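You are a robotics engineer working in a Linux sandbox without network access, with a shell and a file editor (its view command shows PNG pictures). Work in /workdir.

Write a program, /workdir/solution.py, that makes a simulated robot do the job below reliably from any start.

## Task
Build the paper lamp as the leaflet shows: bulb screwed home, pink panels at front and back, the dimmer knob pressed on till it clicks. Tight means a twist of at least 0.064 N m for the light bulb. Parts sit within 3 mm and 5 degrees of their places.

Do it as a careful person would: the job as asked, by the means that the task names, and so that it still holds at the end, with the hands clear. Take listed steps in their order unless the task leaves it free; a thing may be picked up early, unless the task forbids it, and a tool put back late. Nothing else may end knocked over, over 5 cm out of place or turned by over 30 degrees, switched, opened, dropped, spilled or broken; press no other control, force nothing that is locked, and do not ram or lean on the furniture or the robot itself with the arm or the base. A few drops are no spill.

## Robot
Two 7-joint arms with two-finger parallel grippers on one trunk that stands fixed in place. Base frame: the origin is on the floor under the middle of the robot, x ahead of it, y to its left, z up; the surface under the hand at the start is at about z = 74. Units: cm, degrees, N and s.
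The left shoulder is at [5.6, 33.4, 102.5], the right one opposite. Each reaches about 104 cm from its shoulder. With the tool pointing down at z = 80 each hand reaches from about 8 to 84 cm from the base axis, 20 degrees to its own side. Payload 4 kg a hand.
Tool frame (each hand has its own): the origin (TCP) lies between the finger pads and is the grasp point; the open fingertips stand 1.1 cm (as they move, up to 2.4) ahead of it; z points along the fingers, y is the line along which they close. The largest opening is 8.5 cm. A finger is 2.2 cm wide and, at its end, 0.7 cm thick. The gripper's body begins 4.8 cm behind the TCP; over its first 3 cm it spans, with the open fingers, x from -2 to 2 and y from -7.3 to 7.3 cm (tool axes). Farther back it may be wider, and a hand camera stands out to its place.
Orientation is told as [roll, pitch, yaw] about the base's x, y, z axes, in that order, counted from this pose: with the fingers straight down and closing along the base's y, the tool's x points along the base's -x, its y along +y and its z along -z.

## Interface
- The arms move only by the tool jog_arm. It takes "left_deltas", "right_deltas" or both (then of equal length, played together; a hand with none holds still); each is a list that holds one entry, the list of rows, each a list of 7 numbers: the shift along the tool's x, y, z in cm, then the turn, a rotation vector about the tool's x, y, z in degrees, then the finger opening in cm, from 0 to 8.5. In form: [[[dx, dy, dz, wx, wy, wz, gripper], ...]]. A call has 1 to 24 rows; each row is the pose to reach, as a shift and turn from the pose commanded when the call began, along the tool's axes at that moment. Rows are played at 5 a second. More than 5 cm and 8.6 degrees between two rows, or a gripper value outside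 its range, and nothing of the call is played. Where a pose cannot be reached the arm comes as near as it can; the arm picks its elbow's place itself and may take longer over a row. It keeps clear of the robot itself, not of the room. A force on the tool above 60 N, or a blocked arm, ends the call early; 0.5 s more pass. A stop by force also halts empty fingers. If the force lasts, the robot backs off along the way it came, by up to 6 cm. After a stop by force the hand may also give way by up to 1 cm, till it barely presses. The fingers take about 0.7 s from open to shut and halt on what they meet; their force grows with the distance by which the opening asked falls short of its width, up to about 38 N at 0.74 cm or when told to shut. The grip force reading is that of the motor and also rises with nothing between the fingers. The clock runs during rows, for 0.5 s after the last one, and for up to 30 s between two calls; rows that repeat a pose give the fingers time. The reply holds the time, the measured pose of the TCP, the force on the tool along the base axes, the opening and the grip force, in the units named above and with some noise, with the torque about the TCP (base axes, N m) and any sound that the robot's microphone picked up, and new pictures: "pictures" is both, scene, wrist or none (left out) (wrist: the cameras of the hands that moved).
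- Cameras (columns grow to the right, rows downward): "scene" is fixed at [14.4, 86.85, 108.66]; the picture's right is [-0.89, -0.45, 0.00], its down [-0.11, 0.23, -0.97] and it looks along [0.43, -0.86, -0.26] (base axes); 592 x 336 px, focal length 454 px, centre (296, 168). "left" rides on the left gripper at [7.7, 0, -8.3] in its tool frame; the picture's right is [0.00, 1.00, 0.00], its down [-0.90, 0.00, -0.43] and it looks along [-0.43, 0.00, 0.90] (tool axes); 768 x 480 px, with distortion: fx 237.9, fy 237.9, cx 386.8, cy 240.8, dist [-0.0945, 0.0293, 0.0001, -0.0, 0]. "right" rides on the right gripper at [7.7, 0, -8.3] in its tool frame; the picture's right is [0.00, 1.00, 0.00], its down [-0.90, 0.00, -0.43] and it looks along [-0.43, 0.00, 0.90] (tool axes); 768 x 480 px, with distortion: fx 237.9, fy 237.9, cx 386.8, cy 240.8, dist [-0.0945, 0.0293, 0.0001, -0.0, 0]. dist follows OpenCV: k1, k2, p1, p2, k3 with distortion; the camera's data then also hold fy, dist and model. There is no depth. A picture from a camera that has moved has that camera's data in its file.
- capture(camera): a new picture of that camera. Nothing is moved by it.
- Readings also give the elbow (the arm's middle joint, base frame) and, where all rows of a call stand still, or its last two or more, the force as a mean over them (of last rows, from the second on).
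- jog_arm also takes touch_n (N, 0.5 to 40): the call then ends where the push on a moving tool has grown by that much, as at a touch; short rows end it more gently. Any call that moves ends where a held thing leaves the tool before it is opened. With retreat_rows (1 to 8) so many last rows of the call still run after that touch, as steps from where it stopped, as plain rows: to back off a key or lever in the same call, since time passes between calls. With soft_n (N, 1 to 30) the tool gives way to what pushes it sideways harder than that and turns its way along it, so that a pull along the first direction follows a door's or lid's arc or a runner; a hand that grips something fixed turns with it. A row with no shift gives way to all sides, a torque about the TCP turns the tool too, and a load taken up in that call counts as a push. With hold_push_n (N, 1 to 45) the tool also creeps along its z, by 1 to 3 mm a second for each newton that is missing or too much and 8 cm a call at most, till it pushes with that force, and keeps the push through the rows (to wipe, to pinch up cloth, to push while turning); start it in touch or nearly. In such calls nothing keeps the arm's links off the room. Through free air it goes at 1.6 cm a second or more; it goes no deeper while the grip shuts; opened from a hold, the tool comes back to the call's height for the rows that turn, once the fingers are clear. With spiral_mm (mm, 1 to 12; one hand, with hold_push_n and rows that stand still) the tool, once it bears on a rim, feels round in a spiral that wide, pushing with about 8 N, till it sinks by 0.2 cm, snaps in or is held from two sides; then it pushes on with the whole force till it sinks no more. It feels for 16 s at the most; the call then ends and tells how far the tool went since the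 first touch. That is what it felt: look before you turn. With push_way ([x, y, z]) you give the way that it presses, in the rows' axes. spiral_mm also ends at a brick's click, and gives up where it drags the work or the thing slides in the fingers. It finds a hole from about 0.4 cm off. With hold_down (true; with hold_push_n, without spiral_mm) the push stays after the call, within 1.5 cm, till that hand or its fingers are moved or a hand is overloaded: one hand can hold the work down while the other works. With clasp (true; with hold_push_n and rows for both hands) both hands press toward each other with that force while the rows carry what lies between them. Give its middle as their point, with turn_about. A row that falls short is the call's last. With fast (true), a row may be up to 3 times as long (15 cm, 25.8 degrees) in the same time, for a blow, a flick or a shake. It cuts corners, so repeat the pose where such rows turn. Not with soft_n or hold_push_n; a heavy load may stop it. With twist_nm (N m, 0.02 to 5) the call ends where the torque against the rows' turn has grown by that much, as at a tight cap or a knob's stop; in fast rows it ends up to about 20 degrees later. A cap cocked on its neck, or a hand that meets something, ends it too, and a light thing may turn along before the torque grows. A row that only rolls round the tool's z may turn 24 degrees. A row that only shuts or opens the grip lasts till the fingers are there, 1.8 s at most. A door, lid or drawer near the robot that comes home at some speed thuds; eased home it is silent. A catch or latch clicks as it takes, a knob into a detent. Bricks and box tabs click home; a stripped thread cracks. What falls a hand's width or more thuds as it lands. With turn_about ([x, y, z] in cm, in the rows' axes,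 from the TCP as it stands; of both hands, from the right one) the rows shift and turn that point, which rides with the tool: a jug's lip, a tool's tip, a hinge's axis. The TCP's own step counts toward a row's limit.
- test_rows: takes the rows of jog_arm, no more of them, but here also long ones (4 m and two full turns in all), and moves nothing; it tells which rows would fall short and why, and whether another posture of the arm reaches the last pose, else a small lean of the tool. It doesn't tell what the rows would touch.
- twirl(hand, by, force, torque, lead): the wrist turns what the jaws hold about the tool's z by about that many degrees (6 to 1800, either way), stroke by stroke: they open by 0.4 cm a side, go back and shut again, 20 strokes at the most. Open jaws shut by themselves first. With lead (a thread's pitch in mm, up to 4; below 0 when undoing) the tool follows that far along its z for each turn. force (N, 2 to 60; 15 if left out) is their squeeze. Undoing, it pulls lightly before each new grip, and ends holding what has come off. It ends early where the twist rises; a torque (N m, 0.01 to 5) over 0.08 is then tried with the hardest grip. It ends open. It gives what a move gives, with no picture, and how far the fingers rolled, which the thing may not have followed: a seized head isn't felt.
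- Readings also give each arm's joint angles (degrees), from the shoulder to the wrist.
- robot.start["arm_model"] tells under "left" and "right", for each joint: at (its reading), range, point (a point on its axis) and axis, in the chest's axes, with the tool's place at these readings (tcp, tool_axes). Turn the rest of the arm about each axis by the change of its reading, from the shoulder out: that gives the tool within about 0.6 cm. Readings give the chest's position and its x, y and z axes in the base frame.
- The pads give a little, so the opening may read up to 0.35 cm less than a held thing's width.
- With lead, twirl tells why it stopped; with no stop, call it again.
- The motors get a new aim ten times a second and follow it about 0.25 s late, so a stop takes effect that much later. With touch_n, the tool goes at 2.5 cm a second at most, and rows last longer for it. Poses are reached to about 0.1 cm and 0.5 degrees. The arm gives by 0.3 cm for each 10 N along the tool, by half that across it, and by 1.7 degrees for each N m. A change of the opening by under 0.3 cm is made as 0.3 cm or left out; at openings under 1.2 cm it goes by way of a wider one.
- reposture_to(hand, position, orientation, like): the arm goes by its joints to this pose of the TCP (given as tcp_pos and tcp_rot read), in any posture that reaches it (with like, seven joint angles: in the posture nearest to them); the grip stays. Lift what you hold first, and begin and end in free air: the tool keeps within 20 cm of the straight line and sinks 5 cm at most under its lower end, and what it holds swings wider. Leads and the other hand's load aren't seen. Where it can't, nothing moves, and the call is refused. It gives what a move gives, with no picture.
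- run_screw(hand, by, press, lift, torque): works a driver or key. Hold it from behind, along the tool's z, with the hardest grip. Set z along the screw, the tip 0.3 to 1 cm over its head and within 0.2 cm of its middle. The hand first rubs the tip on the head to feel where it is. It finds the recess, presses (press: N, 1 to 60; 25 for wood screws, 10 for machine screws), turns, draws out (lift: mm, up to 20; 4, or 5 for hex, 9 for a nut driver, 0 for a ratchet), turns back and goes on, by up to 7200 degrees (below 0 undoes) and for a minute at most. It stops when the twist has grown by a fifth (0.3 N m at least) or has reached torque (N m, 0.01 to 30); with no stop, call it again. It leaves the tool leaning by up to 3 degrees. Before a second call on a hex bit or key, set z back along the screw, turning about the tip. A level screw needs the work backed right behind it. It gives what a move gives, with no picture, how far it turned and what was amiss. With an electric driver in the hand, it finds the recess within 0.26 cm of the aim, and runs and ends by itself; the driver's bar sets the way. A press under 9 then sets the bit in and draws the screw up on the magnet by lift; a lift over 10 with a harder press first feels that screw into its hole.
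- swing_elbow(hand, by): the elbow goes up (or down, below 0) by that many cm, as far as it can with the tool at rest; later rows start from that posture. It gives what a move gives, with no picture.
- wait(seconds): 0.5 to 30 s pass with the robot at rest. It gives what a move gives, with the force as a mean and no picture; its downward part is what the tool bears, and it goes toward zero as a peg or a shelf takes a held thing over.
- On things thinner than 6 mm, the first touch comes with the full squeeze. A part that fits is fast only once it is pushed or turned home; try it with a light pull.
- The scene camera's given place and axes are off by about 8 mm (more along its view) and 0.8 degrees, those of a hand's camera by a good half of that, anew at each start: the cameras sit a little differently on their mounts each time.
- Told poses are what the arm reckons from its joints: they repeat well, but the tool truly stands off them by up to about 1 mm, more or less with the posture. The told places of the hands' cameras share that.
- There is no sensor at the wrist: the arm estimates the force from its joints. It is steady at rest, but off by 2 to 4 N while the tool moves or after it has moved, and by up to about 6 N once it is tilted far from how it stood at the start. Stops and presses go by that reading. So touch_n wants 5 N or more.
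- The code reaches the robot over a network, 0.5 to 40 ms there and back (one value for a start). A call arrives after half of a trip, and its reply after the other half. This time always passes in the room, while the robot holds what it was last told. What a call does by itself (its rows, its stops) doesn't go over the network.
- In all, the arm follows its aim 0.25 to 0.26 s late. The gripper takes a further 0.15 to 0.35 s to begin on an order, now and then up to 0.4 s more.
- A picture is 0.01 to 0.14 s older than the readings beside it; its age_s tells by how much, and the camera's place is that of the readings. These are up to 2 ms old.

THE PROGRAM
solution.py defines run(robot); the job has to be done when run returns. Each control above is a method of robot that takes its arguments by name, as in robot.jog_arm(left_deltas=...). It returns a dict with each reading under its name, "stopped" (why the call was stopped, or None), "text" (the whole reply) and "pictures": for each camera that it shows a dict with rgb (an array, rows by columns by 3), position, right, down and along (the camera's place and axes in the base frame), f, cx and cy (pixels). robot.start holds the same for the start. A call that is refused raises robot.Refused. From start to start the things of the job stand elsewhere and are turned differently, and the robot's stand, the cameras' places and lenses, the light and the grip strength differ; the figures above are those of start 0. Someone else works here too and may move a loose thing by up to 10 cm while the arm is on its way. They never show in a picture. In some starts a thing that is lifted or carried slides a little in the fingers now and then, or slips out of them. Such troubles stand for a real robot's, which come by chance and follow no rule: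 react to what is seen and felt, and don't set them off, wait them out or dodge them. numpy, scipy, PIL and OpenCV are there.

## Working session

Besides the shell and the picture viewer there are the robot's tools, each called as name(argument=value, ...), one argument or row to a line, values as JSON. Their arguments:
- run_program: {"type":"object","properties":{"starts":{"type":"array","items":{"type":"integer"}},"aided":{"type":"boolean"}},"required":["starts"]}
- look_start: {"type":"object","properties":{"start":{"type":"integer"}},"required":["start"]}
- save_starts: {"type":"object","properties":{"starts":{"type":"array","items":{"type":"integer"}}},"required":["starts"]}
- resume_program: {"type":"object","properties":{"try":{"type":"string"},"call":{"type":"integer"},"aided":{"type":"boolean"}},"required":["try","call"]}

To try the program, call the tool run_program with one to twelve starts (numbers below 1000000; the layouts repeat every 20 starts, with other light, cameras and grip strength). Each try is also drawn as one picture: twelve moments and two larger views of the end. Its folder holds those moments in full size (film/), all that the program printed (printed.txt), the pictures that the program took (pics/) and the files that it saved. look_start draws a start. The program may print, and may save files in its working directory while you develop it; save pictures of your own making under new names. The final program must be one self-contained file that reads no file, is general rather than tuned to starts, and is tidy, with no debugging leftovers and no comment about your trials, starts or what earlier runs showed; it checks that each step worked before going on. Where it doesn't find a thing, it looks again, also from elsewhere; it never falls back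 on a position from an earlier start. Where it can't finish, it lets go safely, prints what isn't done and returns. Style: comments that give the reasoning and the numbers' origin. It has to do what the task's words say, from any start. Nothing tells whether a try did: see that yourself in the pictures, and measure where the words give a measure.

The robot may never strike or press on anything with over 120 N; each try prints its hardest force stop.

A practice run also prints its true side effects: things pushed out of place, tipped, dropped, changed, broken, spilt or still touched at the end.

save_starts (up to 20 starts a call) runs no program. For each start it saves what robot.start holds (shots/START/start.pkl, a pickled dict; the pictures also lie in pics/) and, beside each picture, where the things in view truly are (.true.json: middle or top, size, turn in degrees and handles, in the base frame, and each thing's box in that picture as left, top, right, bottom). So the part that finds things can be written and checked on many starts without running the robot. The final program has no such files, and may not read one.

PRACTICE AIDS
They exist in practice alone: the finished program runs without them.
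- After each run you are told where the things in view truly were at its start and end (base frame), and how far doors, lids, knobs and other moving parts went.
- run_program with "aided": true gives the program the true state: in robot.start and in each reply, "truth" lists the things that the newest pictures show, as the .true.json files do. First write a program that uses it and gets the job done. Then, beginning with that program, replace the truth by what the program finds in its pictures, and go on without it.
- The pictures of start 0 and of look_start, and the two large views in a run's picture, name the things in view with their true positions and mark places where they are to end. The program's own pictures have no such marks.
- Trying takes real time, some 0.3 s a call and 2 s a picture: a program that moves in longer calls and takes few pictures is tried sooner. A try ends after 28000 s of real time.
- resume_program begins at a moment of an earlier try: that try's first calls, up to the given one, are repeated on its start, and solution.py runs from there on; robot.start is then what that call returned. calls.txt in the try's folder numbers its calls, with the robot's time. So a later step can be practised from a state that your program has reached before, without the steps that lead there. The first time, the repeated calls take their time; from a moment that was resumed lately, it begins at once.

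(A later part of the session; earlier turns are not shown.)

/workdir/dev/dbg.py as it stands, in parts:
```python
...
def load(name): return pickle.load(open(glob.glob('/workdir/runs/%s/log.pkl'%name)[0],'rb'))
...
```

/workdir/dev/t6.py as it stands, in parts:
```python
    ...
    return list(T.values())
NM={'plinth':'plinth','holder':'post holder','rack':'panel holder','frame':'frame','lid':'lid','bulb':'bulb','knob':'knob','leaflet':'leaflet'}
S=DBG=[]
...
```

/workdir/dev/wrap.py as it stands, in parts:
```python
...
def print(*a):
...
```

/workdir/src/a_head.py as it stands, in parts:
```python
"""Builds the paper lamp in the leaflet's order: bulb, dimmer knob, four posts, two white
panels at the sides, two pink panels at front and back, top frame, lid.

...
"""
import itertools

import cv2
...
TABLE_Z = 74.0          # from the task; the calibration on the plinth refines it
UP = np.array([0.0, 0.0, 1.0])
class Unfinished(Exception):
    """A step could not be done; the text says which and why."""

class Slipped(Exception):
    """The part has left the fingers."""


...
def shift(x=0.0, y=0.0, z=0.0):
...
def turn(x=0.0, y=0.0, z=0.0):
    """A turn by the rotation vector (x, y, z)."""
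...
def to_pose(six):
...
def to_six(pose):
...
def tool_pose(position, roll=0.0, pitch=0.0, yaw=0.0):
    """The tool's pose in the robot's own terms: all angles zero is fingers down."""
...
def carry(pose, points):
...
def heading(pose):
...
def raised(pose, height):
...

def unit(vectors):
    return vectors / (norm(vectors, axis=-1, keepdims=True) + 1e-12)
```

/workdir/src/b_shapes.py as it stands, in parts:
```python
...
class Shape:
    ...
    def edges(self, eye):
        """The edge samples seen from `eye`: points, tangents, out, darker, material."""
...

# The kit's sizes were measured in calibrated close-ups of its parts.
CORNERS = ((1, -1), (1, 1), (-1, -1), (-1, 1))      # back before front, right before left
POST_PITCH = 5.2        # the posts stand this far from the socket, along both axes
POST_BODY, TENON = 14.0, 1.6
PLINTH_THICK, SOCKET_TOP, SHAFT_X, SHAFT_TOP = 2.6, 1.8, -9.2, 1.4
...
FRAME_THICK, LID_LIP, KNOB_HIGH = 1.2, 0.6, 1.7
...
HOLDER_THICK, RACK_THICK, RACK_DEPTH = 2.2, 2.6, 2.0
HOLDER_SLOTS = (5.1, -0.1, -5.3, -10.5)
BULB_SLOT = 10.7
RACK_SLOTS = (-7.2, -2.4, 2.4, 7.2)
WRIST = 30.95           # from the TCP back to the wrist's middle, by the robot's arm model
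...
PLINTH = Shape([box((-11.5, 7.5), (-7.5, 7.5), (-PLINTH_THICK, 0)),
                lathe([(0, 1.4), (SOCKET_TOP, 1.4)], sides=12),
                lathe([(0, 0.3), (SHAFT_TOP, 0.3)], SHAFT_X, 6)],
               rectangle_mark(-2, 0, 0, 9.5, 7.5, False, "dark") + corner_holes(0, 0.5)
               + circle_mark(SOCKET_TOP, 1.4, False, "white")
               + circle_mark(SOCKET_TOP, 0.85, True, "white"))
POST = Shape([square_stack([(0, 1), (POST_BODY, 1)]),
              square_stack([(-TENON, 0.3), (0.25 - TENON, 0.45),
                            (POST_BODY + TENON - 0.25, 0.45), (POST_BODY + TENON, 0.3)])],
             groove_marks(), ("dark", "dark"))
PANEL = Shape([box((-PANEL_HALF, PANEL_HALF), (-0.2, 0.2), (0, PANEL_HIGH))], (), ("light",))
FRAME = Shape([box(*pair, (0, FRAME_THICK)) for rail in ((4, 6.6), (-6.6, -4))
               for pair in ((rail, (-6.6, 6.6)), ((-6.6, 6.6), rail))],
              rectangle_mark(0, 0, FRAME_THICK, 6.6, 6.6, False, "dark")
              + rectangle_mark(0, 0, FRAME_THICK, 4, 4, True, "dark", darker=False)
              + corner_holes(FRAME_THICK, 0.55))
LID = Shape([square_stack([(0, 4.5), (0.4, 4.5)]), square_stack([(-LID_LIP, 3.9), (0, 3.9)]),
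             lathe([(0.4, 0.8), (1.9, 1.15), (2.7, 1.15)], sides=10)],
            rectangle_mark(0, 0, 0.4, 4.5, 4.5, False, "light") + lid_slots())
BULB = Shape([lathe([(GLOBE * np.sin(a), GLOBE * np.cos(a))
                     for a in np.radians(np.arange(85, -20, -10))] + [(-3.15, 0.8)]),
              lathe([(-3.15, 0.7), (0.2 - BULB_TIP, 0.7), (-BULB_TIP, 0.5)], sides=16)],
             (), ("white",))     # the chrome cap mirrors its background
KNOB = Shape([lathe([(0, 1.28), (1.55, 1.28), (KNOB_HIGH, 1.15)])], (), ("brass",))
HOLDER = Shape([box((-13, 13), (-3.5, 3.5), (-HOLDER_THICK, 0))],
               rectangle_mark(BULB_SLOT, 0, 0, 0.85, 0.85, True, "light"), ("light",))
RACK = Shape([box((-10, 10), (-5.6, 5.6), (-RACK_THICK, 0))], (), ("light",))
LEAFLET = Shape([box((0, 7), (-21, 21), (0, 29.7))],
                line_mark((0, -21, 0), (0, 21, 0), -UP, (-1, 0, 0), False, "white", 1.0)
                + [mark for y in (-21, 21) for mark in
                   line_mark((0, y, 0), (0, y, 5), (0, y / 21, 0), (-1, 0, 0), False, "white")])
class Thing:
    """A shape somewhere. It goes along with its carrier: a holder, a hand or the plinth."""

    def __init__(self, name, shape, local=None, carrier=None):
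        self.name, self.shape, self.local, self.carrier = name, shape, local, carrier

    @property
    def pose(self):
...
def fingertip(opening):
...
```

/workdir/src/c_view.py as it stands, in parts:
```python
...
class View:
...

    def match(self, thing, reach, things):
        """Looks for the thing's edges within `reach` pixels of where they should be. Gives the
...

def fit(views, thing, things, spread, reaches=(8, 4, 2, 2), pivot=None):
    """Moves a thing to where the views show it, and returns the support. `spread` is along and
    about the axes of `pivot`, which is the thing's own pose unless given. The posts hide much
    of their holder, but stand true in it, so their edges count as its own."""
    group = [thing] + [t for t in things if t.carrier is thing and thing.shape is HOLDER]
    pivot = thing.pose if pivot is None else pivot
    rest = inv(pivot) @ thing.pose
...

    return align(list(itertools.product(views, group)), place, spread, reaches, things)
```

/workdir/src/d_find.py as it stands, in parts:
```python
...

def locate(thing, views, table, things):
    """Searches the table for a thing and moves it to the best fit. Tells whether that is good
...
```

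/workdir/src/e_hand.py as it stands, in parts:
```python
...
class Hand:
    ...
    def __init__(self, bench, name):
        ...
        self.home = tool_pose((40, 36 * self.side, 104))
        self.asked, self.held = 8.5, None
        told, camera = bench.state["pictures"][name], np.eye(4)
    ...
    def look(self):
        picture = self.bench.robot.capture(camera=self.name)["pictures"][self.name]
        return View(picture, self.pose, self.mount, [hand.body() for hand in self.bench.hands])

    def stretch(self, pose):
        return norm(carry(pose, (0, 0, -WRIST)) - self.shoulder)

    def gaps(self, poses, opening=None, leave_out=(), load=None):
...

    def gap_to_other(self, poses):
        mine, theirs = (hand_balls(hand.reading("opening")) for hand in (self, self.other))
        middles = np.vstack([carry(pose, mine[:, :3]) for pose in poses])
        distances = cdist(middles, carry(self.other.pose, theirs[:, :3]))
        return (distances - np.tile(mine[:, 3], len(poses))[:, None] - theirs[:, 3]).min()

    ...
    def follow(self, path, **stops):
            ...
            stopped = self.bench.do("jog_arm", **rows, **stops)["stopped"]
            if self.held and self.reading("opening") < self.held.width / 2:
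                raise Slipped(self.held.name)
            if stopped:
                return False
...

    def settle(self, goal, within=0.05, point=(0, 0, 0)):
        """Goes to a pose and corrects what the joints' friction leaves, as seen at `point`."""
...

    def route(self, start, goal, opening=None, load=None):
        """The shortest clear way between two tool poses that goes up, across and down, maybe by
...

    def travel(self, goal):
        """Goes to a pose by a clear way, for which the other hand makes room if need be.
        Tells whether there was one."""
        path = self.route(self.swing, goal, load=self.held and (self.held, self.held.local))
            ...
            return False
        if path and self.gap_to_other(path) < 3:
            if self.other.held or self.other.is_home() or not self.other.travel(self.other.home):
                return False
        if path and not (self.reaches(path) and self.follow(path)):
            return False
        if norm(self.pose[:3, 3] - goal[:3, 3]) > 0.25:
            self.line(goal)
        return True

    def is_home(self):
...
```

View /workdir/tmp/a.png

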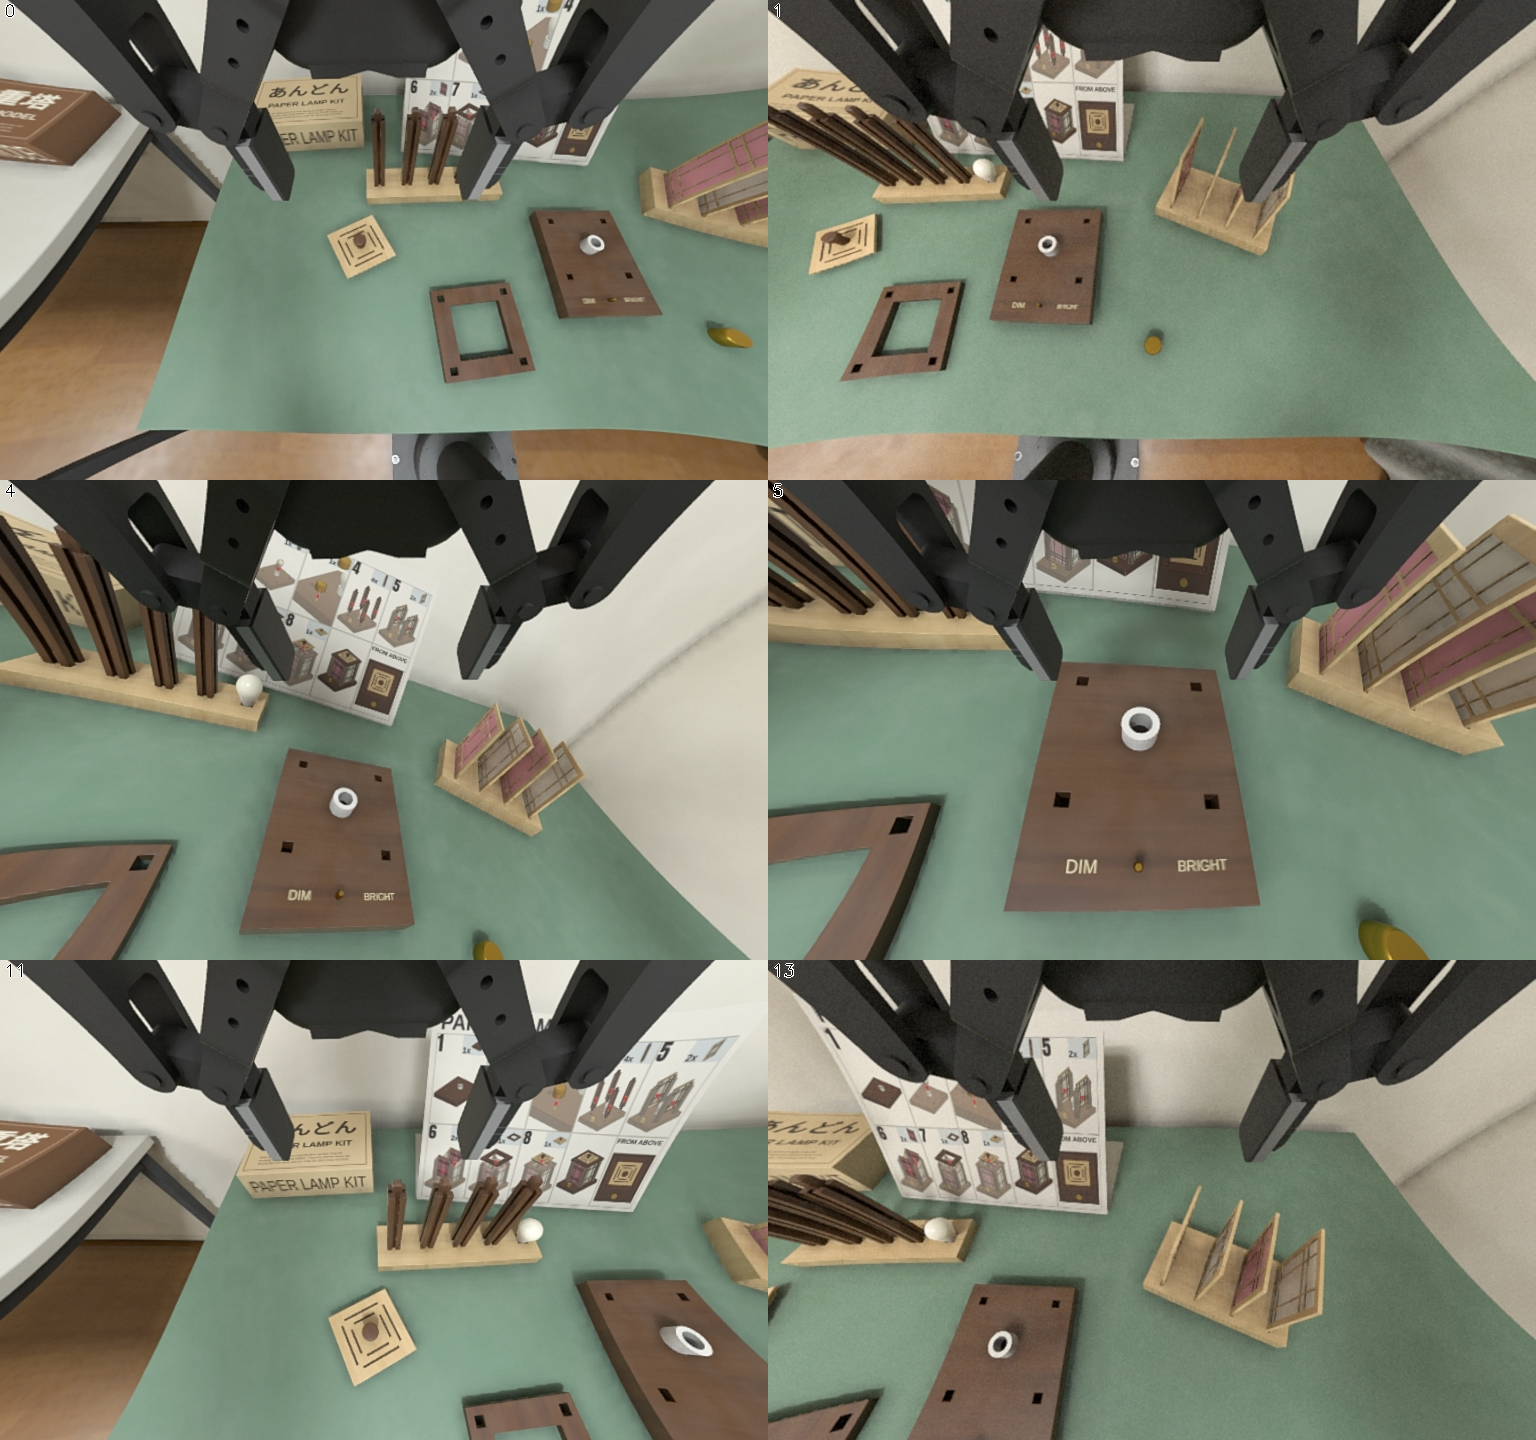

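```bash
cd /workdir && python3 - <<'E'
import re
def sub(f,a,b,n=1):
    s=open(f).read(); assert s.count(a)>=1,(f,a); open(f,'w').write(s.replace(a,b) if n==0 else s.replace(a,b,n))
sub('src/a_head.py','import itertools\n','import copy\nimport itertools\n')
sub('src/a_head.py','''class Slipped(Exception):
    """The part has left the fingers."""
''','''class Setback(Exception):
    """Something is not as it was taken to be; a new look and another try may mend it."""
''')
sub('src/a_head.py','''def unit(vectors):''','''def levelled(pose):
    return shift(*pose[:3, 3]) @ turn(z=heading(pose))


def unit(vectors):''')
sub('src/b_shapes.py','''    def __init__(self, name, shape, local=None, carrier=None):
        self.name, self.shape, self.local, self.carrier = name, shape, local, carrier
''','''    def __init__(self, name, shape, local=None, carrier=None):
        self.name, self.shape, self.local, self.carrier = name, shape, local, carrier
        self.stands_true = False    # whether its edges may count as its carrier's own
''')
sub('src/c_view.py','''def fit(views, thing, things, spread, reaches=(8, 4, 2, 2), pivot=None):
    """Moves a thing to where the views show it, and returns the support. `spread` is along and
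    about the axes of `pivot`, which is the thing's own pose unless given. The posts hide much
    of their holder, but stand true in it, so their edges count as its own."""
    group = [thing] + [t for t in things if t.carrier is thing and thing.shape is HOLDER]
    pivot''','''def with_riders(thing, things):
    return [thing] + [t for t in things if t.carrier is thing and t.stands_true]


def fit(views, thing, things, spread, reaches=(8, 4, 2, 2), pivot=None):
    """Moves a thing to where the views show it, and returns the support. `spread` is along and
    about the axes of `pivot`, which is the thing's own pose unless given."""
    pivot''')
sub('src/c_view.py','''    return align(list(itertools.product(views, group)), place, spread, reaches, things)
''','''    pairs = list(itertools.product(views, with_riders(thing, things)))
    return align(pairs, place, spread, reaches, things)


def anchor(view, thing, things):
    """Moves a view so that it shows a thing where that is taken to be, and returns the support.
    This removes what the two arms disagree by: up to 0.25 cm and half a degree."""
    pivot = thing.pose
    rest = inv(pivot) @ view.pose

    def place(six):
        view.pose = pivot @ to_pose(six) @ rest

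    pairs = [(view, t) for t in with_riders(thing, things)]
    return align(pairs, place, (0.3, 0.3, 0.2, 0.3, 0.3, 0.6), (6, 3, 2, 2), things)
''')
sub('src/c_view.py','''    def match(self, thing, reach, things):''','''    def in_sight(self, thing, things):
        """The share of the thing's edges that this view should show."""
        whole = thing.shape.edges(carry(inv(thing.pose), self.pose[:3, 3]))[0]
        return len(self.expects(thing, things)[0]) / max(len(whole), 1)

    def match(self, thing, reach, things):''')
s=open('src/d_find.py').read()
s=s[:s.index('def locate(')]+'''def locate(thing, views, table, things, spread=ON_TABLE):
    """Searches the table for a thing and moves it to the best fit. Tells whether that is good
    enough; if not, the thing stays where it was."""
    others = [t for t in things if thing not in (t, t.carrier)]
    panels = [t for t in things if t.carrier is thing and thing.shape is RACK]
    rest, before = RESTS[thing.shape][0], (thing.carrier, thing.local)
    thing.carrier, best = None, (0.0, None)
    for place, score in guesses(thing.shape, views, table, others):
        thing.pose = place @ rest
        # One view at a time, since the two arms can disagree by a pixel or two.
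        for view in best_views(views, thing, things):
            support = fit([view], thing, things, spread, pivot=thing.pose @ inv(rest))
            merit = support * min(score / 1.2, 1) * ramp(view.in_sight(thing, things), 0.2, 0.55)
            if panels:      # the kit's box has the rack's colour, but nothing pink in it
                merit *= ramp(max(pinkness(panel, views, things) for panel in panels), 0, 0.3)
            best = max(best, (merit, thing.pose), key=lambda entry: entry[0])
    # White patches of the leaflet can pass for three quarters of a bulb.
    found = best[0] >= (0.78 if thing.shape is BULB else FOUND)
    thing.carrier, thing.local = (None, best[1]) if found else before
    return found


'''
open('src/d_find.py','w').write(s)
f='src/e_hand.py'
sub(f,'''        return View(picture, self.pose, self.mount, [hand.body() for hand in self.bench.hands])

    def stretch(self, pose):
        return norm(carry(pose, (0, 0, -WRIST)) - self.shoulder)
''','''        self.view = View(picture, self.pose, self.mount, [hand.body() for hand in self.bench.hands])
        return self.view

    def imagine(self, pose, bodies):
        """A view from another pose, good for telling what it would show."""
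        view = copy.copy(self.view)
        view.pose, view.hands = pose @ self.mount, bodies
        return view

    def stretch(self, pose):
        return norm(carry(pose, (0, 0, -WRIST)) - self.shoulder)

    def strain(self, pose):
        """How awkward a pose is for the arm: 0 is easy, 3 is near its limits."""
        swing = to_swing(pose, self.free_twist)
        tilt, twist, stretch = norm(swing[3:5]), abs(swing[5] - self.free_twist), self.stretch(pose)
        if tilt > 80 or twist > 140 or stretch > ARM - 0.7:
            return np.inf
        across = -self.side * carry(pose, (0, 0, -WRIST))[1]
        return (tilt / 40 + (twist / 90) ** 2 + max(0, stretch - 64) / 5 + max(0, 42 - stretch) / 5
                + max(0, across + 5) / 12)
''')
sub(f,"self.asked, self.held = 8.5, None","self.asked, self.held, self.view = 8.5, None, None")
sub(f,'''    def gap_to_other(self, poses):
        mine, theirs = (hand_balls(hand.reading("opening")) for hand in (self, self.other))
        middles = np.vstack([carry(pose, mine[:, :3]) for pose in poses])
        distances = cdist(middles, carry(self.other.pose, theirs[:, :3]))
''','''    def gap_to_other(self, poses, other_pose=None):
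        mine, theirs = (hand_balls(hand.reading("opening")) for hand in (self, self.other))
        middles = np.vstack([carry(pose, mine[:, :3]) for pose in poses])
        other_pose = self.other.pose if other_pose is None else other_pose
        distances = cdist(middles, carry(other_pose, theirs[:, :3]))
''')
sub(f,'''            if self.held and self.reading("opening") < self.held.width / 2:
                raise Slipped(self.held.name)
''','''            if self.held and not self.held.kind.is_gripped(self.reading("opening")):
                name = self.held.name
                self.let_loose()
                raise Setback(f"the {name} slipped out of the fingers")
''')
sub(f,'''    def route(self, start''','''    def let_loose(self):
        self.held.pass_to(None)
        self.held = None

    def route(self, start''')
sub(f,'''        if path and self.gap_to_other(path) < 3:
            if self.other.held or self.other.is_home() or not self.other.travel(self.other.home):
                return False
        if path and not (self.reaches(path) and self.follow(path)):
            return False
        if norm(self.pose[:3, 3] - goal[:3, 3]) > 0.25:
            self.line(goal)
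        return True
''','''        if path and not (self.has_room(path, push) and self.follow(path)):
            return False
        if norm(self.pose[:3, 3] - goal[:3, 3]) > 0.25:
            self.line(goal)
        return True

    def has_room(self, path, push=True):
        """Whether the arm can follow the path; with `push`, if need be after the other hand has
        gone home."""
        if self.gap_to_other(path) > 3 and self.reaches(path):
            return True
        return (push and not self.other.held and not self.other.is_home()
                and self.other.travel(self.other.home, push=False) and self.has_room(path, False))
''')
sub(f,'''    def travel(self, goal):
        """Goes to a pose by a clear way, for which the other hand makes room if need be.
        Tells whether there was one."""''','''    def travel(self, goal, push=True):
        """Goes to a pose by a clear way, and tells whether there was one."""''')
E
cat > src/f_job.py <<'E'
# ------------------------------------------------------------------------------- handling

APPROACH = 7.0      # a grasp is come at straight down from this far above
LIFT = 3.5          # takes a part out of its slot, the deepest of which is 2 cm
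HOVER = 2.5         # the first look at a part over its seat is from this far above the entry
# Where to try next if a part does not go in; its clearance is about 0.1 cm.
PECKS = [(0, 0), (0, 0)] + [(radius * np.cos(angle), radius * np.sin(angle))
                            for radius, first in ((0.11, 0), (0.15, 45), (0.24, 0), (0.3, 45))
                            for angle in np.radians(first + np.array([0, 180, 90, 270]))]


class Kind:
    """How one kind of part is handled.

    width, opening, squeeze: what the gripper reads on it, opens to, and is asked to shut to.
    entry: how far above its seat it meets the mouth. turns: the turns of the seat that are alike.
    grasps: poses of the tool in the part's frame. play: how far it may be off in the fingers,
    along and about the tool's axes; flat pads leave it only the plane between them.
    """

    def __init__(self, shape, width, opening, squeeze, entry, turns, grasps,
                 play=(0.5, 0.05, 0.5, 0.5, 6, 0.5)):
        self.shape, self.width, self.opening, self.squeeze = shape, width, opening, squeeze
        self.entry, self.turns, self.grasps, self.play = entry, range(0, 360, turns), grasps, play

    def is_gripped(self, opening):
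        return (self.width + self.squeeze) / 2 < opening < self.width + 0.35


def grasps_at(point, ahead, spin, pitches):
    """Grasps that have a point of the part on the tool's axis, `ahead` of the TCP."""
    return [turn(z=angle) @ tool_pose(point, pitch=pitch) @ shift(z=-ahead)
            for angle in range(0, 360, spin) for pitch in pitches]


def tip_grasps(y, height, width, spin, pitches):
    """Grasps whose fingertips, 2.2 cm wide, reach down to a height and no farther."""
    return [grasp for pitch in pitches for grasp in grasps_at(
        (0, y, height + 1.1 * abs(np.sin(np.radians(pitch)))), fingertip(width), spin, [pitch])]


# The glass gets about 20 N, the rest the full grip. A lying bulb is taken at a slant, so that
# the hand is at a slant too, and not level, when the bulb is upright.
BULBS = Kind(BULB, 3.4, 5.3, 3.1, 0.9, 30,
             grasps_at((0, 0, 0), 1.25, 45, (0, 30, -30, -38, -48, 53, 63, 78)),
             (0.4, 0.05, 0.4, 5, 8, 5))
KNOBS = Kind(KNOB, 2.55, 4.2, 0, 0.85, 45, tip_grasps(0, 0.3, 2.55, 30, [0]))
POSTS = Kind(POST, 2.0, 3.3, 0, TENON, 90, grasps_at((0, 0, 13.3), 0, 90, (0, -12, -25, -38)))
PANELS = Kind(PANEL, 0.4, 2.8, 0, POST_BODY, 180,
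              grasps_at((0, 0, 12.6), 0, 180, (15, 0, -12, -25, -38)))
FRAMES = Kind(FRAME, 2.6, 4.6, 0, TENON, 90,
              [grasp for y in (-5.3, 5.3) for grasp in tip_grasps(y, 0.2, 2.6, 90, (0, -10, -20))],
              (0.5, 0.05, 0.5, 2, 6, 0.5))
LIDS = Kind(LID, 2.16, 4.2, 0, LID_LIP, 90, tip_grasps(0, 0.7, 2.2, 30, (0, -15, -30)),
            (0.3, 0.05, 0.3, 2, 6, 6))


class Part(Thing):
    def __init__(self, name, kind, local=None, carrier=None):
        super().__init__(name, kind.shape, local, carrier)
        self.kind = kind


class Transfer:
    """Takes one part to its seat, which is given in the plinth's frame."""

    def __init__(self, bench, part, seat):
        self.bench, self.part, self.kind, self.seat = bench, part, part.kind, seat
        self.hand = self.grasp = self.origin = None
        # A panel has to pass between the tenons before it meets the grooves.
        self.hover = self.kind.entry + HOVER + (TENON - 1 if self.kind is PANELS else 0)

    def over_seat(self, height, offset=(0, 0)):
        """The tool's pose that has the held part this high over its seat."""
        return shift(*offset, height) @ self.bench.plinth.pose @ self.seat @ inv(self.part.local)

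    def effort(self, hand, pose, rise):
        """What speaks against coming down to a pose from `rise` above: strain and crowding."""
        strain = max(hand.strain(pose), hand.strain(raised(pose, rise)))
        if strain == np.inf:
            return strain
        way = [raised(pose, height) for height in np.linspace(0, rise, 5)]
        gaps = np.minimum(hand.gaps(way, self.kind.opening, [self.part]),
                          hand.gaps([pose], self.kind.width, [self.part]))
        return strain + 3 * np.maximum(0, 1.2 - gaps[1:]).sum() if gaps.min() > 0.05 else np.inf

    def options(self):
        """The hands, grasps and turns of the seat that might do, the easiest first."""
        options = []
        for hand, grasp in itertools.product(self.bench.hands, self.kind.grasps):
            taking = self.effort(hand, self.part.pose @ grasp, APPROACH)
            for angle in self.kind.turns if taking < np.inf else ():
                seat = self.seat @ turn(z=angle)
                setting = self.effort(hand, self.bench.plinth.pose @ seat @ grasp, self.hover)
                if setting < np.inf:
                    options.append((taking + setting, hand, grasp, seat))
        return sorted(options, key=lambda option: option[0])

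    def plan(self):
        """Chooses the easiest option whose whole way is clear and within the arm's reach."""
        for _, hand, grasp, seat in self.options()[:40]:
            take, put = self.part.pose @ grasp, self.bench.plinth.pose @ seat @ grasp
            there = hand.route(hand.swing, raised(take, APPROACH), self.kind.opening)
            onward = hand.route(to_swing(raised(take, LIFT), hand.free_twist),
                                raised(put, self.hover), self.kind.width, (self.part, inv(grasp)))
            if there is not None and onward is not None:
                if hand.has_room([*there, take, take, *onward, put, put]):
                    self.hand, self.grasp, self.seat = hand, grasp, seat
                    return
        raise Setback(f"neither hand has a clear way with the {self.part.name}")

    def look_at_part(self):
        """Measures the part again from near, since it may have been moved. Posts and panels are
        measured by what they stand in, which shows better from above."""
        part, things = self.part, self.bench.things
        seen = part.carrier if self.kind in (POSTS, PANELS) and part.carrier else part
        spread = (0.5, 0.5, 0.1, 4, 4, 0) if part.carrier and seen is part else ON_TABLE
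        before = seen.pose
        support = fit([self.hand.look()], seen, things, spread, (12, 6, 3, 2, 2),
                      shift(*before[:3, 3]))
        if support < 0.45 or norm((seen.pose - before)[:3, 3]) > 1.5:
            seen.pose = before
            raise Setback(f"the {seen.name} is not where it was")

    def pick(self):
        hand, part = self.hand, self.part
        hand.grip(self.kind.opening)
        if not hand.travel(raised(part.pose @ self.grasp, APPROACH)):
            raise Setback(f"the hand did not get to the {part.name}")
        for high, low in ((APPROACH, 3.5), (3.5, 0)):
            self.look_at_part()
            goal = part.pose @ self.grasp
            hand.line(raised(goal, high))
            if not hand.lower(high - low, 0.5, 8):
                raise Setback(f"the hand met something over the {part.name}")
        hand.settle(goal, 0.1)
        hand.grip(self.kind.squeeze)
        if not self.kind.is_gripped(hand.reading("opening")):
            raise Setback(f"the fingers missed the {part.name}")
        self.origin = part.pose
        part.carrier, part.local, part.stands_true, hand.held = hand, inv(self.grasp), False, part
        hand.line(raised(hand.pose, LIFT), 0.7)

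    def gauge(self):
        """Measures the lamp, and the part in the fingers, in the same two pictures."""
        hand, part, things = self.hand, self.part, self.bench.things
        views = self.bench.view_lamp(hand)
        held, best = part.local, (-1.0, None)
        # If the part has slid in the fingers, the fit needs a start nearer to it.
        slides = itertools.product((0, -1, 1), (0, 1, 2, -1), (0, -12, 12))
        for x, z, angle in slides:
            part.local = shift(x, 0, z) @ turn(y=angle) @ held
            support = fit(views, part, things, self.kind.play, (12, 6, 3, 2, 2), hand.pose)
            best = max(best, (support, part.local), key=lambda entry: entry[0])
            if support > 0.65:
                break
        part.local = best[1] if best[0] > 0.35 else held
        print("  gauge", round(best[0], 2), to_six(part.local @ inv(held)), "off", to_six(inv(self.bench.plinth.pose @ self.seat) @ part.pose))

    def height(self):
        return self.part.pose[2, 3] - (self.bench.plinth.pose @ self.seat)[2, 3]

    def insert(self):
        """Brings the part over its seat and lowers it. Where it lands on the rim instead, it is
        lifted and tried a little aside: sliding it would drag the lamp along."""
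        hand, entry = self.hand, self.kind.entry
        if not hand.travel(self.over_seat(self.hover)):
            raise Setback(f"the hand did not get to the lamp with the {self.part.name}")
        self.bench.watch(hand, self.part, [self.over_seat(0)])
        self.gauge()
        hand.line(self.over_seat(self.hover))
        for count, offset in enumerate(PECKS):
            if count < 2 or count % 4 == 2:
                hand.lower(self.height() - entry - 0.5, 0.3, 6)
                self.gauge()
            hand.settle(self.over_seat(entry + 0.5, offset), point=self.part.local[:3, 3])
            print("  peck", np.round(offset, 2), to_six(inv(self.bench.plinth.pose @ self.seat) @ self.part.pose), hand.reading("force"))
            if self.sink():
                return
            hand.line(raised(hand.pose, entry + 0.6 - self.height()), 1.0)
        raise Setback(f"the {self.part.name} does not go into its seat")

    def sink(self):
        """Lowers the part, slowly at the mouth and at the bottom, and tells whether it is in.
        Joint friction can pass for a touch, so only one that comes twice counts."""
        entry = self.kind.entry
        stages = ((entry - 0.6, 0.15), (1.0, 0.5), (-0.3, 0.2)) if entry > 2 else ((-0.3, 0.15),)
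        for level, step in stages:
            while not self.hand.lower(self.height() - level, step, 6):
                stuck = self.height()
                print("    touch at", round(stuck, 2), self.hand.reading("force"))
                if stuck < 0.25:
                    return True
                if not self.hand.lower(0.6, 0.15, 8) and self.height() > stuck - 0.2:
                    print("    again at", round(self.height(), 2), self.hand.reading("force"))
                    return self.height() < 0.3
        return True

    def release(self):
        self.hand.let_loose()
        self.hand.grip(self.kind.opening)
        self.hand.line(raised(self.hand.pose, APPROACH), 1.5)

    def check(self):
        """Measures the part where it has come to rest, against the task's 3 mm and 5 degrees."""
        part = self.part
        part.carrier, part.local = self.bench.plinth, self.seat
        support = fit(self.bench.view_lamp(self.hand), part, self.bench.things,
                      (0.3, 0.3, 0.4, 2, 2, 2))
        off = to_six(inv(self.seat) @ part.local)
        print("  check", round(support, 2), off)
        if support < 0.3 or norm(off[:3]) > 0.45 or norm(off[3:]) > 5:
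            raise Setback(f"the {part.name} does not sit right")
        part.local, part.stands_true = self.seat, self.kind in (POSTS, FRAMES)

    def back_off(self):
        """Leaves the hand empty and clear; a part that it holds goes back where it was."""
        hand = self.hand
        if hand and hand.held:
            hand.line(raised(hand.pose, 1.0))
            if hand.travel(raised(self.origin, LIFT) @ inv(self.part.local)):
                hand.lower(LIFT + 0.3, 0.2, 6)
            else:
                hand.lower(hand.pose[2, 3] - self.bench.table, 0.3, 6)
            self.release()
        elif hand:
            hand.grip(self.kind.opening)
            hand.line(raised(hand.pose, 4.0), 1.5)


# ------------------------------------------------------------------------------------ job

# Where the left hand looks from (x, y, pitch), the right one opposite; 104 cm clears the kit.
LOOKOUTS = ((40, 36, 0), (60, 28, -10), (42, 16, 0), (56, 44, -15), (60, 15, -20), (32, 26, 10))
# Views of the socket for calibration (toward the shoulder, up, tilt, twist). Twists and
# distances that differ tell the camera's place from the plinth's. The low one keeps the whole
# hand over the plinth, so it is safe before anything else is known.
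CALIBRATION = ((7, 21, 22, -65), (7, 21, 22, 65), (6, 21, 35, 0), (0, 9, 8, 0))
BULB_LOOSE, BULB_HOME = 5.55, 4.75      # the globe's middle over the plinth


class Bench:
    """The robot, and what is known of the things on the table."""

    def __init__(self, robot):
        self.robot, self.state, self.heard = robot, robot.start, []
        self.table, self.things, self.views = TABLE_Z, [], []
        self.hands = [Hand(self, "left"), Hand(self, "right")]
        self.plinth = Thing("plinth", PLINTH)
        self.holder, self.rack = Thing("post holder", HOLDER), Thing("panel rack", RACK)
        self.posts = [Part("post", POSTS, shift(x), self.holder) for x in HOLDER_SLOTS]
        self.panels = [Part("panel", PANELS, shift(x, 0, -RACK_DEPTH) @ turn(z=90), self.rack)
                       for x in RACK_SLOTS]
        self.frame, self.lid = Part("top frame", FRAMES), Part("lid", LIDS)
        self.bulb, self.knob = Part("bulb", BULBS), Part("knob", KNOBS)

    def do(self, control, **arguments):
        self.state = getattr(self.robot, control)(**arguments)
        self.heard += [line for line in self.state["text"].splitlines() if line.startswith("heard")]
        return self.state

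    def look_from(self, lookout):
        x, y, pitch = lookout
        for hand in self.hands:
            if not hand.held and hand.travel(tool_pose((x, y * hand.side, 104), pitch=pitch), False):
                self.views = self.views[-5:] + [hand.look()]

    def search(self, thing, found):
        """Looks from one place after another until `found` says that the views show the thing."""
        for lookout in LOOKOUTS:
            if self.views and found():
                return
            self.look_from(lookout)
        if not found():
            raise Unfinished(f"the {thing.name} is nowhere to be seen")

    def find(self, thing, riders=(), spread=ON_TABLE):
        known = self.things + [t for t in (thing, *riders) if t not in self.things]
        self.search(thing, lambda: (thing is self.bulb and self.bulb_in_holder(known))
                    or locate(thing, self.views, self.table, known, spread))
        self.things = known
        print("found", thing.name, to_six(thing.pose))

    def bulb_in_holder(self, things):
        before = self.bulb.carrier, self.bulb.local
        self.bulb.carrier, self.bulb.local = self.holder, shift(BULB_SLOT, 0, 2.95)
        views = best_views(self.views, self.bulb, things)
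        globe = carry(self.bulb.pose, list(itertools.product((-0.7, 0.7), repeat=3)))
        others = [thing for thing in things if thing is not self.bulb]
        if min(view.share("white", globe, others)[0] for view in views) > 0.6:
            if fit(views, self.bulb, things, (0.3, 0.3, 0.2, 3, 3, 0)) > FOUND:
                return True
        self.bulb.carrier, self.bulb.local = before
        return False

    def calibrate(self, hand):
        """Finds where the hand's camera truly sits, and tells whether the views agree on it."""
        socket = self.plinth.pose[:3, 3]
        back = unit((hand.shoulder - socket) * (1, 1, 0))
        views = []
        for aside, height, tilt, twist in CALIBRATION:
            hand.line(from_swing(np.r_[socket + aside * back + height * UP,
                                       tilt * np.cross(UP, back)[:2], twist]))
            views.append(hand.look())
        hand.line(raised(hand.pose, 14))
        hand.travel(hand.home)
        mount, plinth = hand.mount, self.plinth.pose

        def place(x):
            hand.mount = mount @ to_pose(x[:6])
            self.plinth.pose = plinth @ shift(*x[6:9]) @ turn(z=x[9])
            for view in views:
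                view.pose = view.tool @ hand.mount

        support = align([(view, self.plinth) for view in views], place,
                        (0.5, 0.5, 1, 0.6, 0.6, 0.6, 1, 1, 0.2, 2), (16, 10, 6, 3, 2, 2), [])
        print("calibrated", hand.name, round(support, 2), to_six(inv(mount) @ hand.mount), to_six(self.plinth.pose))
        if support < 0.8:
            place(np.zeros(10))
        return views if support >= 0.8 else None

    def survey(self):
        """Calibrates the cameras and finds everything, the large things first."""
        for hand in self.hands[::-1]:
            hand.take_working_posture()
        to_do, views = list(self.hands), []
        for _ in range(3):
            self.views = []
            self.find(self.plinth, spread=(1.5, 1.5, 0.5, 1, 1, 6))
            self.plinth.pose = levelled(self.plinth.pose)
            self.plinth.local[2, 3] = self.table + PLINTH_THICK
            while to_do and (taken := self.calibrate(to_do[0])):
                views.append(taken[2])
                to_do.pop(0)
            if not to_do:
                break
        else:
            raise Unfinished("the pictures of the plinth do not agree")
        self.table, self.views = self.plinth.pose[2, 3] - PLINTH_THICK, views
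        for lookout in LOOKOUTS[:2]:
            self.look_from(lookout)
        leaflet = Thing("leaflet", LEAFLET)     # only in the way, so it need not be found
        if locate(leaflet, self.views, self.table, self.things + [leaflet]):
            self.things.append(leaflet)
        for post in self.posts:
            post.stands_true = True
        self.find(self.holder, self.posts)
        self.find(self.rack, self.panels)
        self.panels.sort(key=lambda panel: pinkness(panel, self.views, self.things))
        print("pink", [round(float(pinkness(panel, self.views, self.things)), 2) for panel in self.panels])
        for panel, colour in zip(self.panels, ("white", "white", "pink", "pink")):
            panel.name = f"{colour} panel"
        for part in (self.frame, self.lid, self.bulb, self.knob):
            self.find(part)

    def watch(self, hand, part, poses):
        """Sends the other hand to where its camera sees the part and the lamp well, and from
        another side than the hand's own camera does, clear of the poses that hand will take."""
        watcher, target = hand.other, part.pose[:3, 3]
        own = unit((hand.pose @ hand.mount)[:3, 3] - target)
        watcher.grip(8.5)
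        options = []
        for azimuth, tilt, distance, twist in itertools.product(
                np.radians(range(60, 301, 20)), (35, 50, 62), (25, 33), (-50, 0, 50)):
            out = np.array([np.cos(azimuth), np.sin(azimuth), 0])
            pose = from_swing(np.r_[0, 0, 0, tilt * np.cross(UP, out)[:2], watcher.free_twist + twist])
            pose[:3, 3] = target - distance * pose[:3, 2] - pose[:3, :3] @ watcher.mount[:3, 3]
            strain = watcher.strain(pose)
            if (strain < 3.5 and hand.gap_to_other([hand.pose, *poses], pose) > 5
                    and watcher.gaps([pose]).min() > 2.5):
                view = watcher.imagine(pose, [hand.body(), watcher.body(pose)])
                options.append((0.4 * strain + distance / 10 + 3 * (own @ pose[:3, 2]) ** 2
                                - 5 * view.in_sight(part, self.things)
                                - 2 * view.in_sight(self.plinth, self.things), pose))
        for _, pose in sorted(options, key=lambda option: option[0])[:15]:
            if watcher.travel(pose, push=False):
                return
        print("  no viewpoint", len(options))

    def view_lamp(self, hand):
        """Two new views, with the lamp placed by the hand's own and the other hung on the lamp."""
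        own, side = hand.look(), hand.other.look()
        before = self.plinth.pose = levelled(self.plinth.pose)
        support = fit([own], self.plinth, self.things, (0.5, 0.5, 0.1, 0.2, 0.2, 1))
        if support < 0.4:
            self.plinth.pose = before
            raise Setback("the plinth is not where it was")
        other = anchor(side, self.plinth, self.things)
        print("  lamp", round(support, 2), round(other, 2), to_six(self.plinth.pose), to_six(inv(self.plinth.pose) @ side.pose @ inv(side.tool @ hand.other.mount) @ self.plinth.pose))
        return [own, side] if other > 0.4 else [own]

    def take_stock(self, part):
        """After a setback: finds the plinth and the part again in new pictures."""
        self.views = []
        for lookout in LOOKOUTS[:2]:
            self.look_from(lookout)
        self.find(self.plinth)
        self.find(part.carrier if part.carrier in (self.holder, self.rack) else part)

    def mount(self, part, seat):
        """Sets a part into its seat, and gives the hand that did it."""
        for _ in range(4):
            transfer = Transfer(self, part, seat)
            try:
                print("==", part.name)
                transfer.plan()
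                print("  plan", transfer.hand.name, to_swing(part.pose @ transfer.grasp, transfer.hand.free_twist), to_swing(self.plinth.pose @ transfer.seat @ transfer.grasp, transfer.hand.free_twist))
                transfer.pick()
                transfer.insert()
                transfer.release()
                transfer.check()
                return transfer.hand
            except Setback as setback:
                reason = str(setback)
                print(f"Setback: {reason}.")
                transfer.back_off()
                self.take_stock(part)
        raise Unfinished(reason)

    def go_over(self, hand, height, local, opening):
        """Takes a hand, fingers down, to a height over a point of the plinth, measures the lamp
        from there, and gives the tool's pose at that point."""
        hand.grip(opening)
        poses = [tool_pose(local, yaw=yaw) for yaw in range(-90, 91, 30)]
        poses.sort(key=lambda pose: hand.strain(self.plinth.pose @ pose) + 3 * max(
            0, 2 - hand.gaps([self.plinth.pose @ pose], leave_out=[self.bulb, self.knob]).min()))
        if not hand.travel(raised(self.plinth.pose @ poses[0], height)):
            raise Unfinished("the hand did not get over the plinth")
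        self.view_lamp(hand)
        goal = tool_pose(carry(self.plinth.pose, local), yaw=heading(self.plinth.pose @ poses[0]) + 180)
        hand.settle(raised(goal, height))
        return goal

    def fit_bulb(self):
        self.mount(self.bulb, shift(z=BULB_LOOSE))
        hand = min(self.hands, key=lambda hand: hand.strain(self.plinth.pose @ tool_pose((0, 0, 10))))
        goal = self.go_over(hand, 5, (0, 0, BULB_LOOSE + 0.65), 5.5)
        hand.lower(5, 0.5, 8)
        hand.settle(goal)
        # The thread takes about three turns of 2.6 mm. 0.08 N m is a quarter over the twist
        # asked for, and the most that the robot tries without its hardest grip on the glass.
        for _ in range(4):
            if self.do("twirl", hand=hand.name, by=720, force=15, torque=0.08, lead=2.6)["stopped"]:
                break
        hand.grip(5.5)
        hand.line(raised(hand.pose, 5), 1.5)
        self.bulb.local = shift(z=BULB_HOME)
        self.watch(hand, self.bulb, [])
        support = fit(self.view_lamp(hand), self.bulb, self.things, (0.2, 0.2, 0.5, 2, 2, 0))
        print("  bulb home", round(support, 2), to_six(self.bulb.local))

    def fit_knob(self):
        hand = self.mount(self.knob, shift(SHAFT_X, 0, 0.15))
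        self.go_over(hand, 1.5, (SHAFT_X, 0, 0.15 + KNOB_HIGH + fingertip(0)), 0)
        hand.lower(2.2, 0.2, 6)
        # The arm gives by 0.3 cm for 10 N, so each step adds about 7 N.
        self.heard = []
        for _ in range(10):
            hand.line(raised(hand.pose, -0.2))
            print("  press", hand.reading("force"), hand.pose[2, 3] - self.plinth.pose[2, 3])
            if self.heard or norm(hand.reading("force")) > 52:
                break
        hand.line(raised(hand.pose, 6), 1.0)
        self.knob.local = shift(SHAFT_X, 0, 0.05)

    def build(self):
        self.survey()
        self.fit_bulb()
        self.fit_knob()
        posts = sorted(self.posts, key=lambda post: norm((post.pose - self.plinth.pose)[:2, 3]))
        for post, (a, b) in zip(posts, CORNERS):
            self.mount(post, shift(a * POST_PITCH, b * POST_PITCH))
        seats = [shift(0, POST_PITCH), shift(0, -POST_PITCH),
                 shift(POST_PITCH) @ turn(z=90), shift(-POST_PITCH) @ turn(z=90)]
        for panel, seat in zip(self.panels, seats):
            self.mount(panel, seat)
        self.mount(self.frame, shift(z=POST_BODY))
        self.mount(self.lid, shift(z=POST_BODY + FRAME_THICK))


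def run(robot):
    bench = Bench(robot)
    try:
        bench.build()
        print("The lamp is built.")
    except Unfinished as reason:
        print(f"Not finished: {reason}.")
    for hand in bench.hands:
        hand.travel(hand.home)
E
python3 - <<'E'
def sub(f,a,b,n=1):
    s=open(f).read(); assert s.count(a)>=1,(f,a); open(f,'w').write(s.replace(a,b,n))
sub('/workdir/src/e_hand.py','''    def settle(self''','''    def lower(self, depth, step, touch):
        """Goes straight down in rows of `step` cm, and tells whether it met nothing. The arm
        stops 0.25 s late, so shorter rows make a softer touch."""
        return depth < 0.05 or self.line(raised(self.pose, -depth), step, touch_n=touch)

    def settle(self''')
E
cat > dev/t9.py <<'E'
exec(open('/workdir/dev/dbg.py').read())
import json,time
class R:
    Refused=Exception
    def __init__(s,st): s.start=st
def world(s):
    st=pickle.load(open(f'/workdir/shots/{s}/start.pkl','rb'));b=Bench(R(st));T={}
    for f in glob.glob(f'/workdir/shots/{s}/pics/*.true.json'):
        for t in json.load(open(f))['things']: T[(t['name'],tuple(t['centre']))]=t
    pan=[t for t in T.values() if 'lamp panel' in t['name']]
    for t in T.values():
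        n=t['name'];x,y,z=t['centre'];a=t['yaw']
        if 'plinth' in n: b.plinth.pose=shift(x+2,y,76.6)
        elif 'post holder' in n: b.holder.pose=shift(x,y,76.2)@turn(z=a)
        elif 'frame' in n: b.frame.pose=shift(x,y,74)@turn(z=a)
        elif 'lid' in n: b.lid.pose=shift(x,y,74.6)@turn(z=a)
        elif 'knob' in n: b.knob.pose=shift(x,y,74)
        elif 'bulb' in n and t['tilt']>50: b.bulb.pose=shift(x,y,z)@turn(z=a)@turn(y=78)@shift(z=1.45);b.bulb.local[2,3]=75.75
        elif 'bulb' in n: b.bulb.pose=shift(x,y,z+1.45)
    c=np.mean([p['centre'] for p in pan],0);b.rack.pose=shift(c[0],c[1],76.6)@turn(z=pan[0]['yaw']-90)
    b.panels=[b.panels[i] for i in (1,3,0,2)]
    b.things=[b.plinth,b.holder,b.rack,b.frame,b.lid,b.knob,b.bulb]+b.posts+b.panels
    return b
if __name__=='__main__':
  for s in eval(sys.argv[1]):
    b=world(s);posts=sorted(b.posts,key=lambda post:norm((post.pose-b.plinth.pose)[:2,3]))
    jobs=[(b.bulb,shift(z=5.55)),(b.knob,shift(SHAFT_X,0,.15))]+[(p,shift(a*5.2,c*5.2)) for p,(a,c) in zip(posts,CORNERS)]+list(zip(b.panels,[shift(0,POST_PITCH),shift(0,-POST_PITCH),shift(POST_PITCH)@turn(z=90),shift(-POST_PITCH)@turn(z=90)]))+[(b.frame,shift(z=14)),(b.lid,shift(z=15.2))]
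    o=[];t0=time.time()
    for p,seat in jobs:
        tr=Transfer(b,p,seat);op=tr.options();txt='NONE'
        for k,(c,h,g,se) in enumerate(op[:40]):
            take,put=p.pose@g,b.plinth.pose@se@g
            r1=h.route(to_swing(h.home,0),raised(take,APPROACH),p.kind.opening)
            r2=h.route(to_swing(raised(take,LIFT),h.free_twist),raised(put,tr.hover),p.kind.width,(p,inv(g)))
            if r1 is not None and r2 is not None:
                a,z=to_swing(take,h.free_twist),to_swing(put,h.free_twist)
                txt='%s%.1f/%.0f,%.0f%s'%(h.name[0],c,norm(a[3:5]),norm(z[3:5]),'#%d'%k if k else '');break
        o.append(txt);p.carrier,p.local=b.plinth,seat
    print(s,' '.join(o),'%.0fs'%(time.time()-t0),flush=True)
E
dev/mk.sh dev/wrap.py; (python3 dev/t9.py "range(10)" > tmp/p1.txt 2>&1 & python3 dev/t9.py "range(10,20)" > tmp/p2.txt 2>&1; wait); cat tmp/p1.txt tmp/p2.txt
```

```text
1425 solution.py
0 l4.3/15,63 r3.5/0,0 l4.1/25,25 l2.5/12,12 l2.9/12,12 l1.1/12,12 r3.3/0,0 r1.5/0,0 r2.4/12,12 r0.7/0,0 l1.2/10,10 l1.6/15,15 3s
1 r3.2/25,53 r4.3/0,0 l1.8/12,12 l0.8/0,0 l1.7/0,0 l0.8/0,0 r2.3/0,0 r1.3/0,0 r1.1/0,0 r0.9/0,0 r2.0/0,0 l2.0/15,15 5s
2 r10.2/0,78 r4.3/0,0 l2.0/12,12 l0.9/0,0 l1.8/0,0 l0.8/0,0 r1.9/0,0 r0.9/0,0 r0.7/0,0 r0.5/0,0 l1.5/0,0 l1.8/0,0 4s
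3 r1.7/30,30 r3.9/0,0 r3.6/38,38 l2.2/12,12 l2.5/25,25 l1.4/12,12 r2.0/0,0 r1.2/0,0 r1.4/0,0 r0.8/0,0 r1.3/0,0 l1.6/15,15 5s
4 l3.5/25,53 r2.3/0,0 l2.9/25,25 l1.7/12,12 l2.3/25,25 l1.1/12,12 r2.6/0,0 r1.0/0,0 r1.5/0,0 r0.6/0,0 l1.2/0,0 l1.7/15,15 4s
5 r1.7/30,30 r3.0/0,0 r3.0/38,38 l2.1/12,12 l2.7/25,25 l1.3/12,12 r1.6/0,0 r0.8/0,0 r1.0/0,0 r0.4/0,0 l1.5/0,0 l1.6/15,15 5s
6 l4.8/30,48 r6.2/0,0 r2.1/25,25 l1.8/12,12 l2.7/12,12 l1.7/0,0 r1.5/0,0 r1.0/0,0 r0.5/0,0 r0.5/0,0 r1.2/10,10 l2.7/15,15 4s
7 l5.8/30,48 r3.7/0,0 l1.7/12,12 l0.5/0,0 l1.3/0,0 l0.4/0,0 r3.4/0,0 r1.0/0,0 r1.8/12,12 r0.8/0,0 l0.8/0,0 l1.7/15,15 4s
8 l3.5/30,48 r3.8/0,0 l1.4/12,12 l0.4/0,0 l1.2/0,0 l0.4/0,0 r2.8/0,0 r0.9/0,0 r1.1/12,12 r0.9/0,0 r2.6/10,10 l2.6/30,30 5s
9 l4.0/0,78 r3.8/0,0 l1.5/12,12 l0.5/0,0 l1.4/0,0 l0.4/0,0 r2.8/0,0 r0.9/0,0 r1.1/12,12 r0.9/0,0 l1.0/0,0 r3.4/15,15 4s
10 l3.5/48,30 r2.7/0,0 l2.5/12,12 l1.4/0,0 l1.8/12,12 l0.8/0,0 r3.6/0,0 r1.2/0,0 r2.0/12,12 r1.0/0,0 l0.9/0,0 l1.3/0,0 4s
11 l5.2/30,48 r2.7/0,0 l4.5/25,25 l2.8/25,25 l2.4/25,25 l1.5/12,12 r2.3/0,0 r1.2/0,0 r1.8/0,0 r0.5/0,0 r1.2/0,0 l2.4/30,30 4s
12 r5.0/25,53 r3.9/0,0 l2.6/25,25 l1.2/12,12 l1.9/0,0 l0.8/0,0 r2.4/0,0 r0.8/0,0 r1.3/0,0 r0.4/0,0 l0.9/0,0 l1.8/15,15 4s
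13 l4.6/0,78 r3.3/0,0 l2.6/25,25 l1.2/12,12 l1.8/0,0 l0.8/0,0 r2.4/0,0 r0.7/0,0 r1.3/0,0 r0.3/0,0 l0.8/0,0 l1.3/0,0 4s
14 l4.4/25,53 r2.7/0,0 l3.5/12,12 l2.1/12,12 l2.5/0,0 l1.0/12,12 r5.3/12,12 r2.0/0,0 r3.1/25,25 r1.3/12,12 l0.6/0,0 l0.8/15,15 4s
15 l6.7/0,78 r4.1/0,0 l1.6/12,12 l0.6/0,0 l1.4/0,0 l0.3/0,0 r2.9/0,0 r1.0/0,0 r1.2/12,12 r1.0/0,0 l0.9/0,0 l2.8/30,30 4s
16 r12.6/0,78 r4.3/0,0 l2.6/12,12 l1.5/0,0 l2.2/0,0 l1.0/12,12 r3.5/0,0 r1.1/0,0 r1.9/12,12 r1.0/0,0 l0.5/0,0 l0.4/0,0 4s
17 r8.5/0,78 r4.6/0,0 r2.7/38,38 l1.6/12,12 l2.3/12,12 l1.3/0,0 r1.6/0,0 r0.9/0,0 r1.0/0,0 r0.4/0,0 r1.5/0,0 l1.5/15,15 4s
18 NONE r2.8/0,0 l2.6/25,25 l1.2/12,12 l1.5/12,12 l0.6/0,0 r4.9/12,12 r1.7/0,0 r2.8/25,25 r1.0/12,12 l0.4/0,0 l1.4/15,15 4s
19 l3.2/15,63 r3.9/0,0 l1.7/12,12 l0.7/0,0 l1.5/0,0 l0.7/0,0 r2.0/0,0 r1.0/0,0 r0.8/0,0 r0.6/0,0 r1.5/0,0 l2.8/30,30 5s
```

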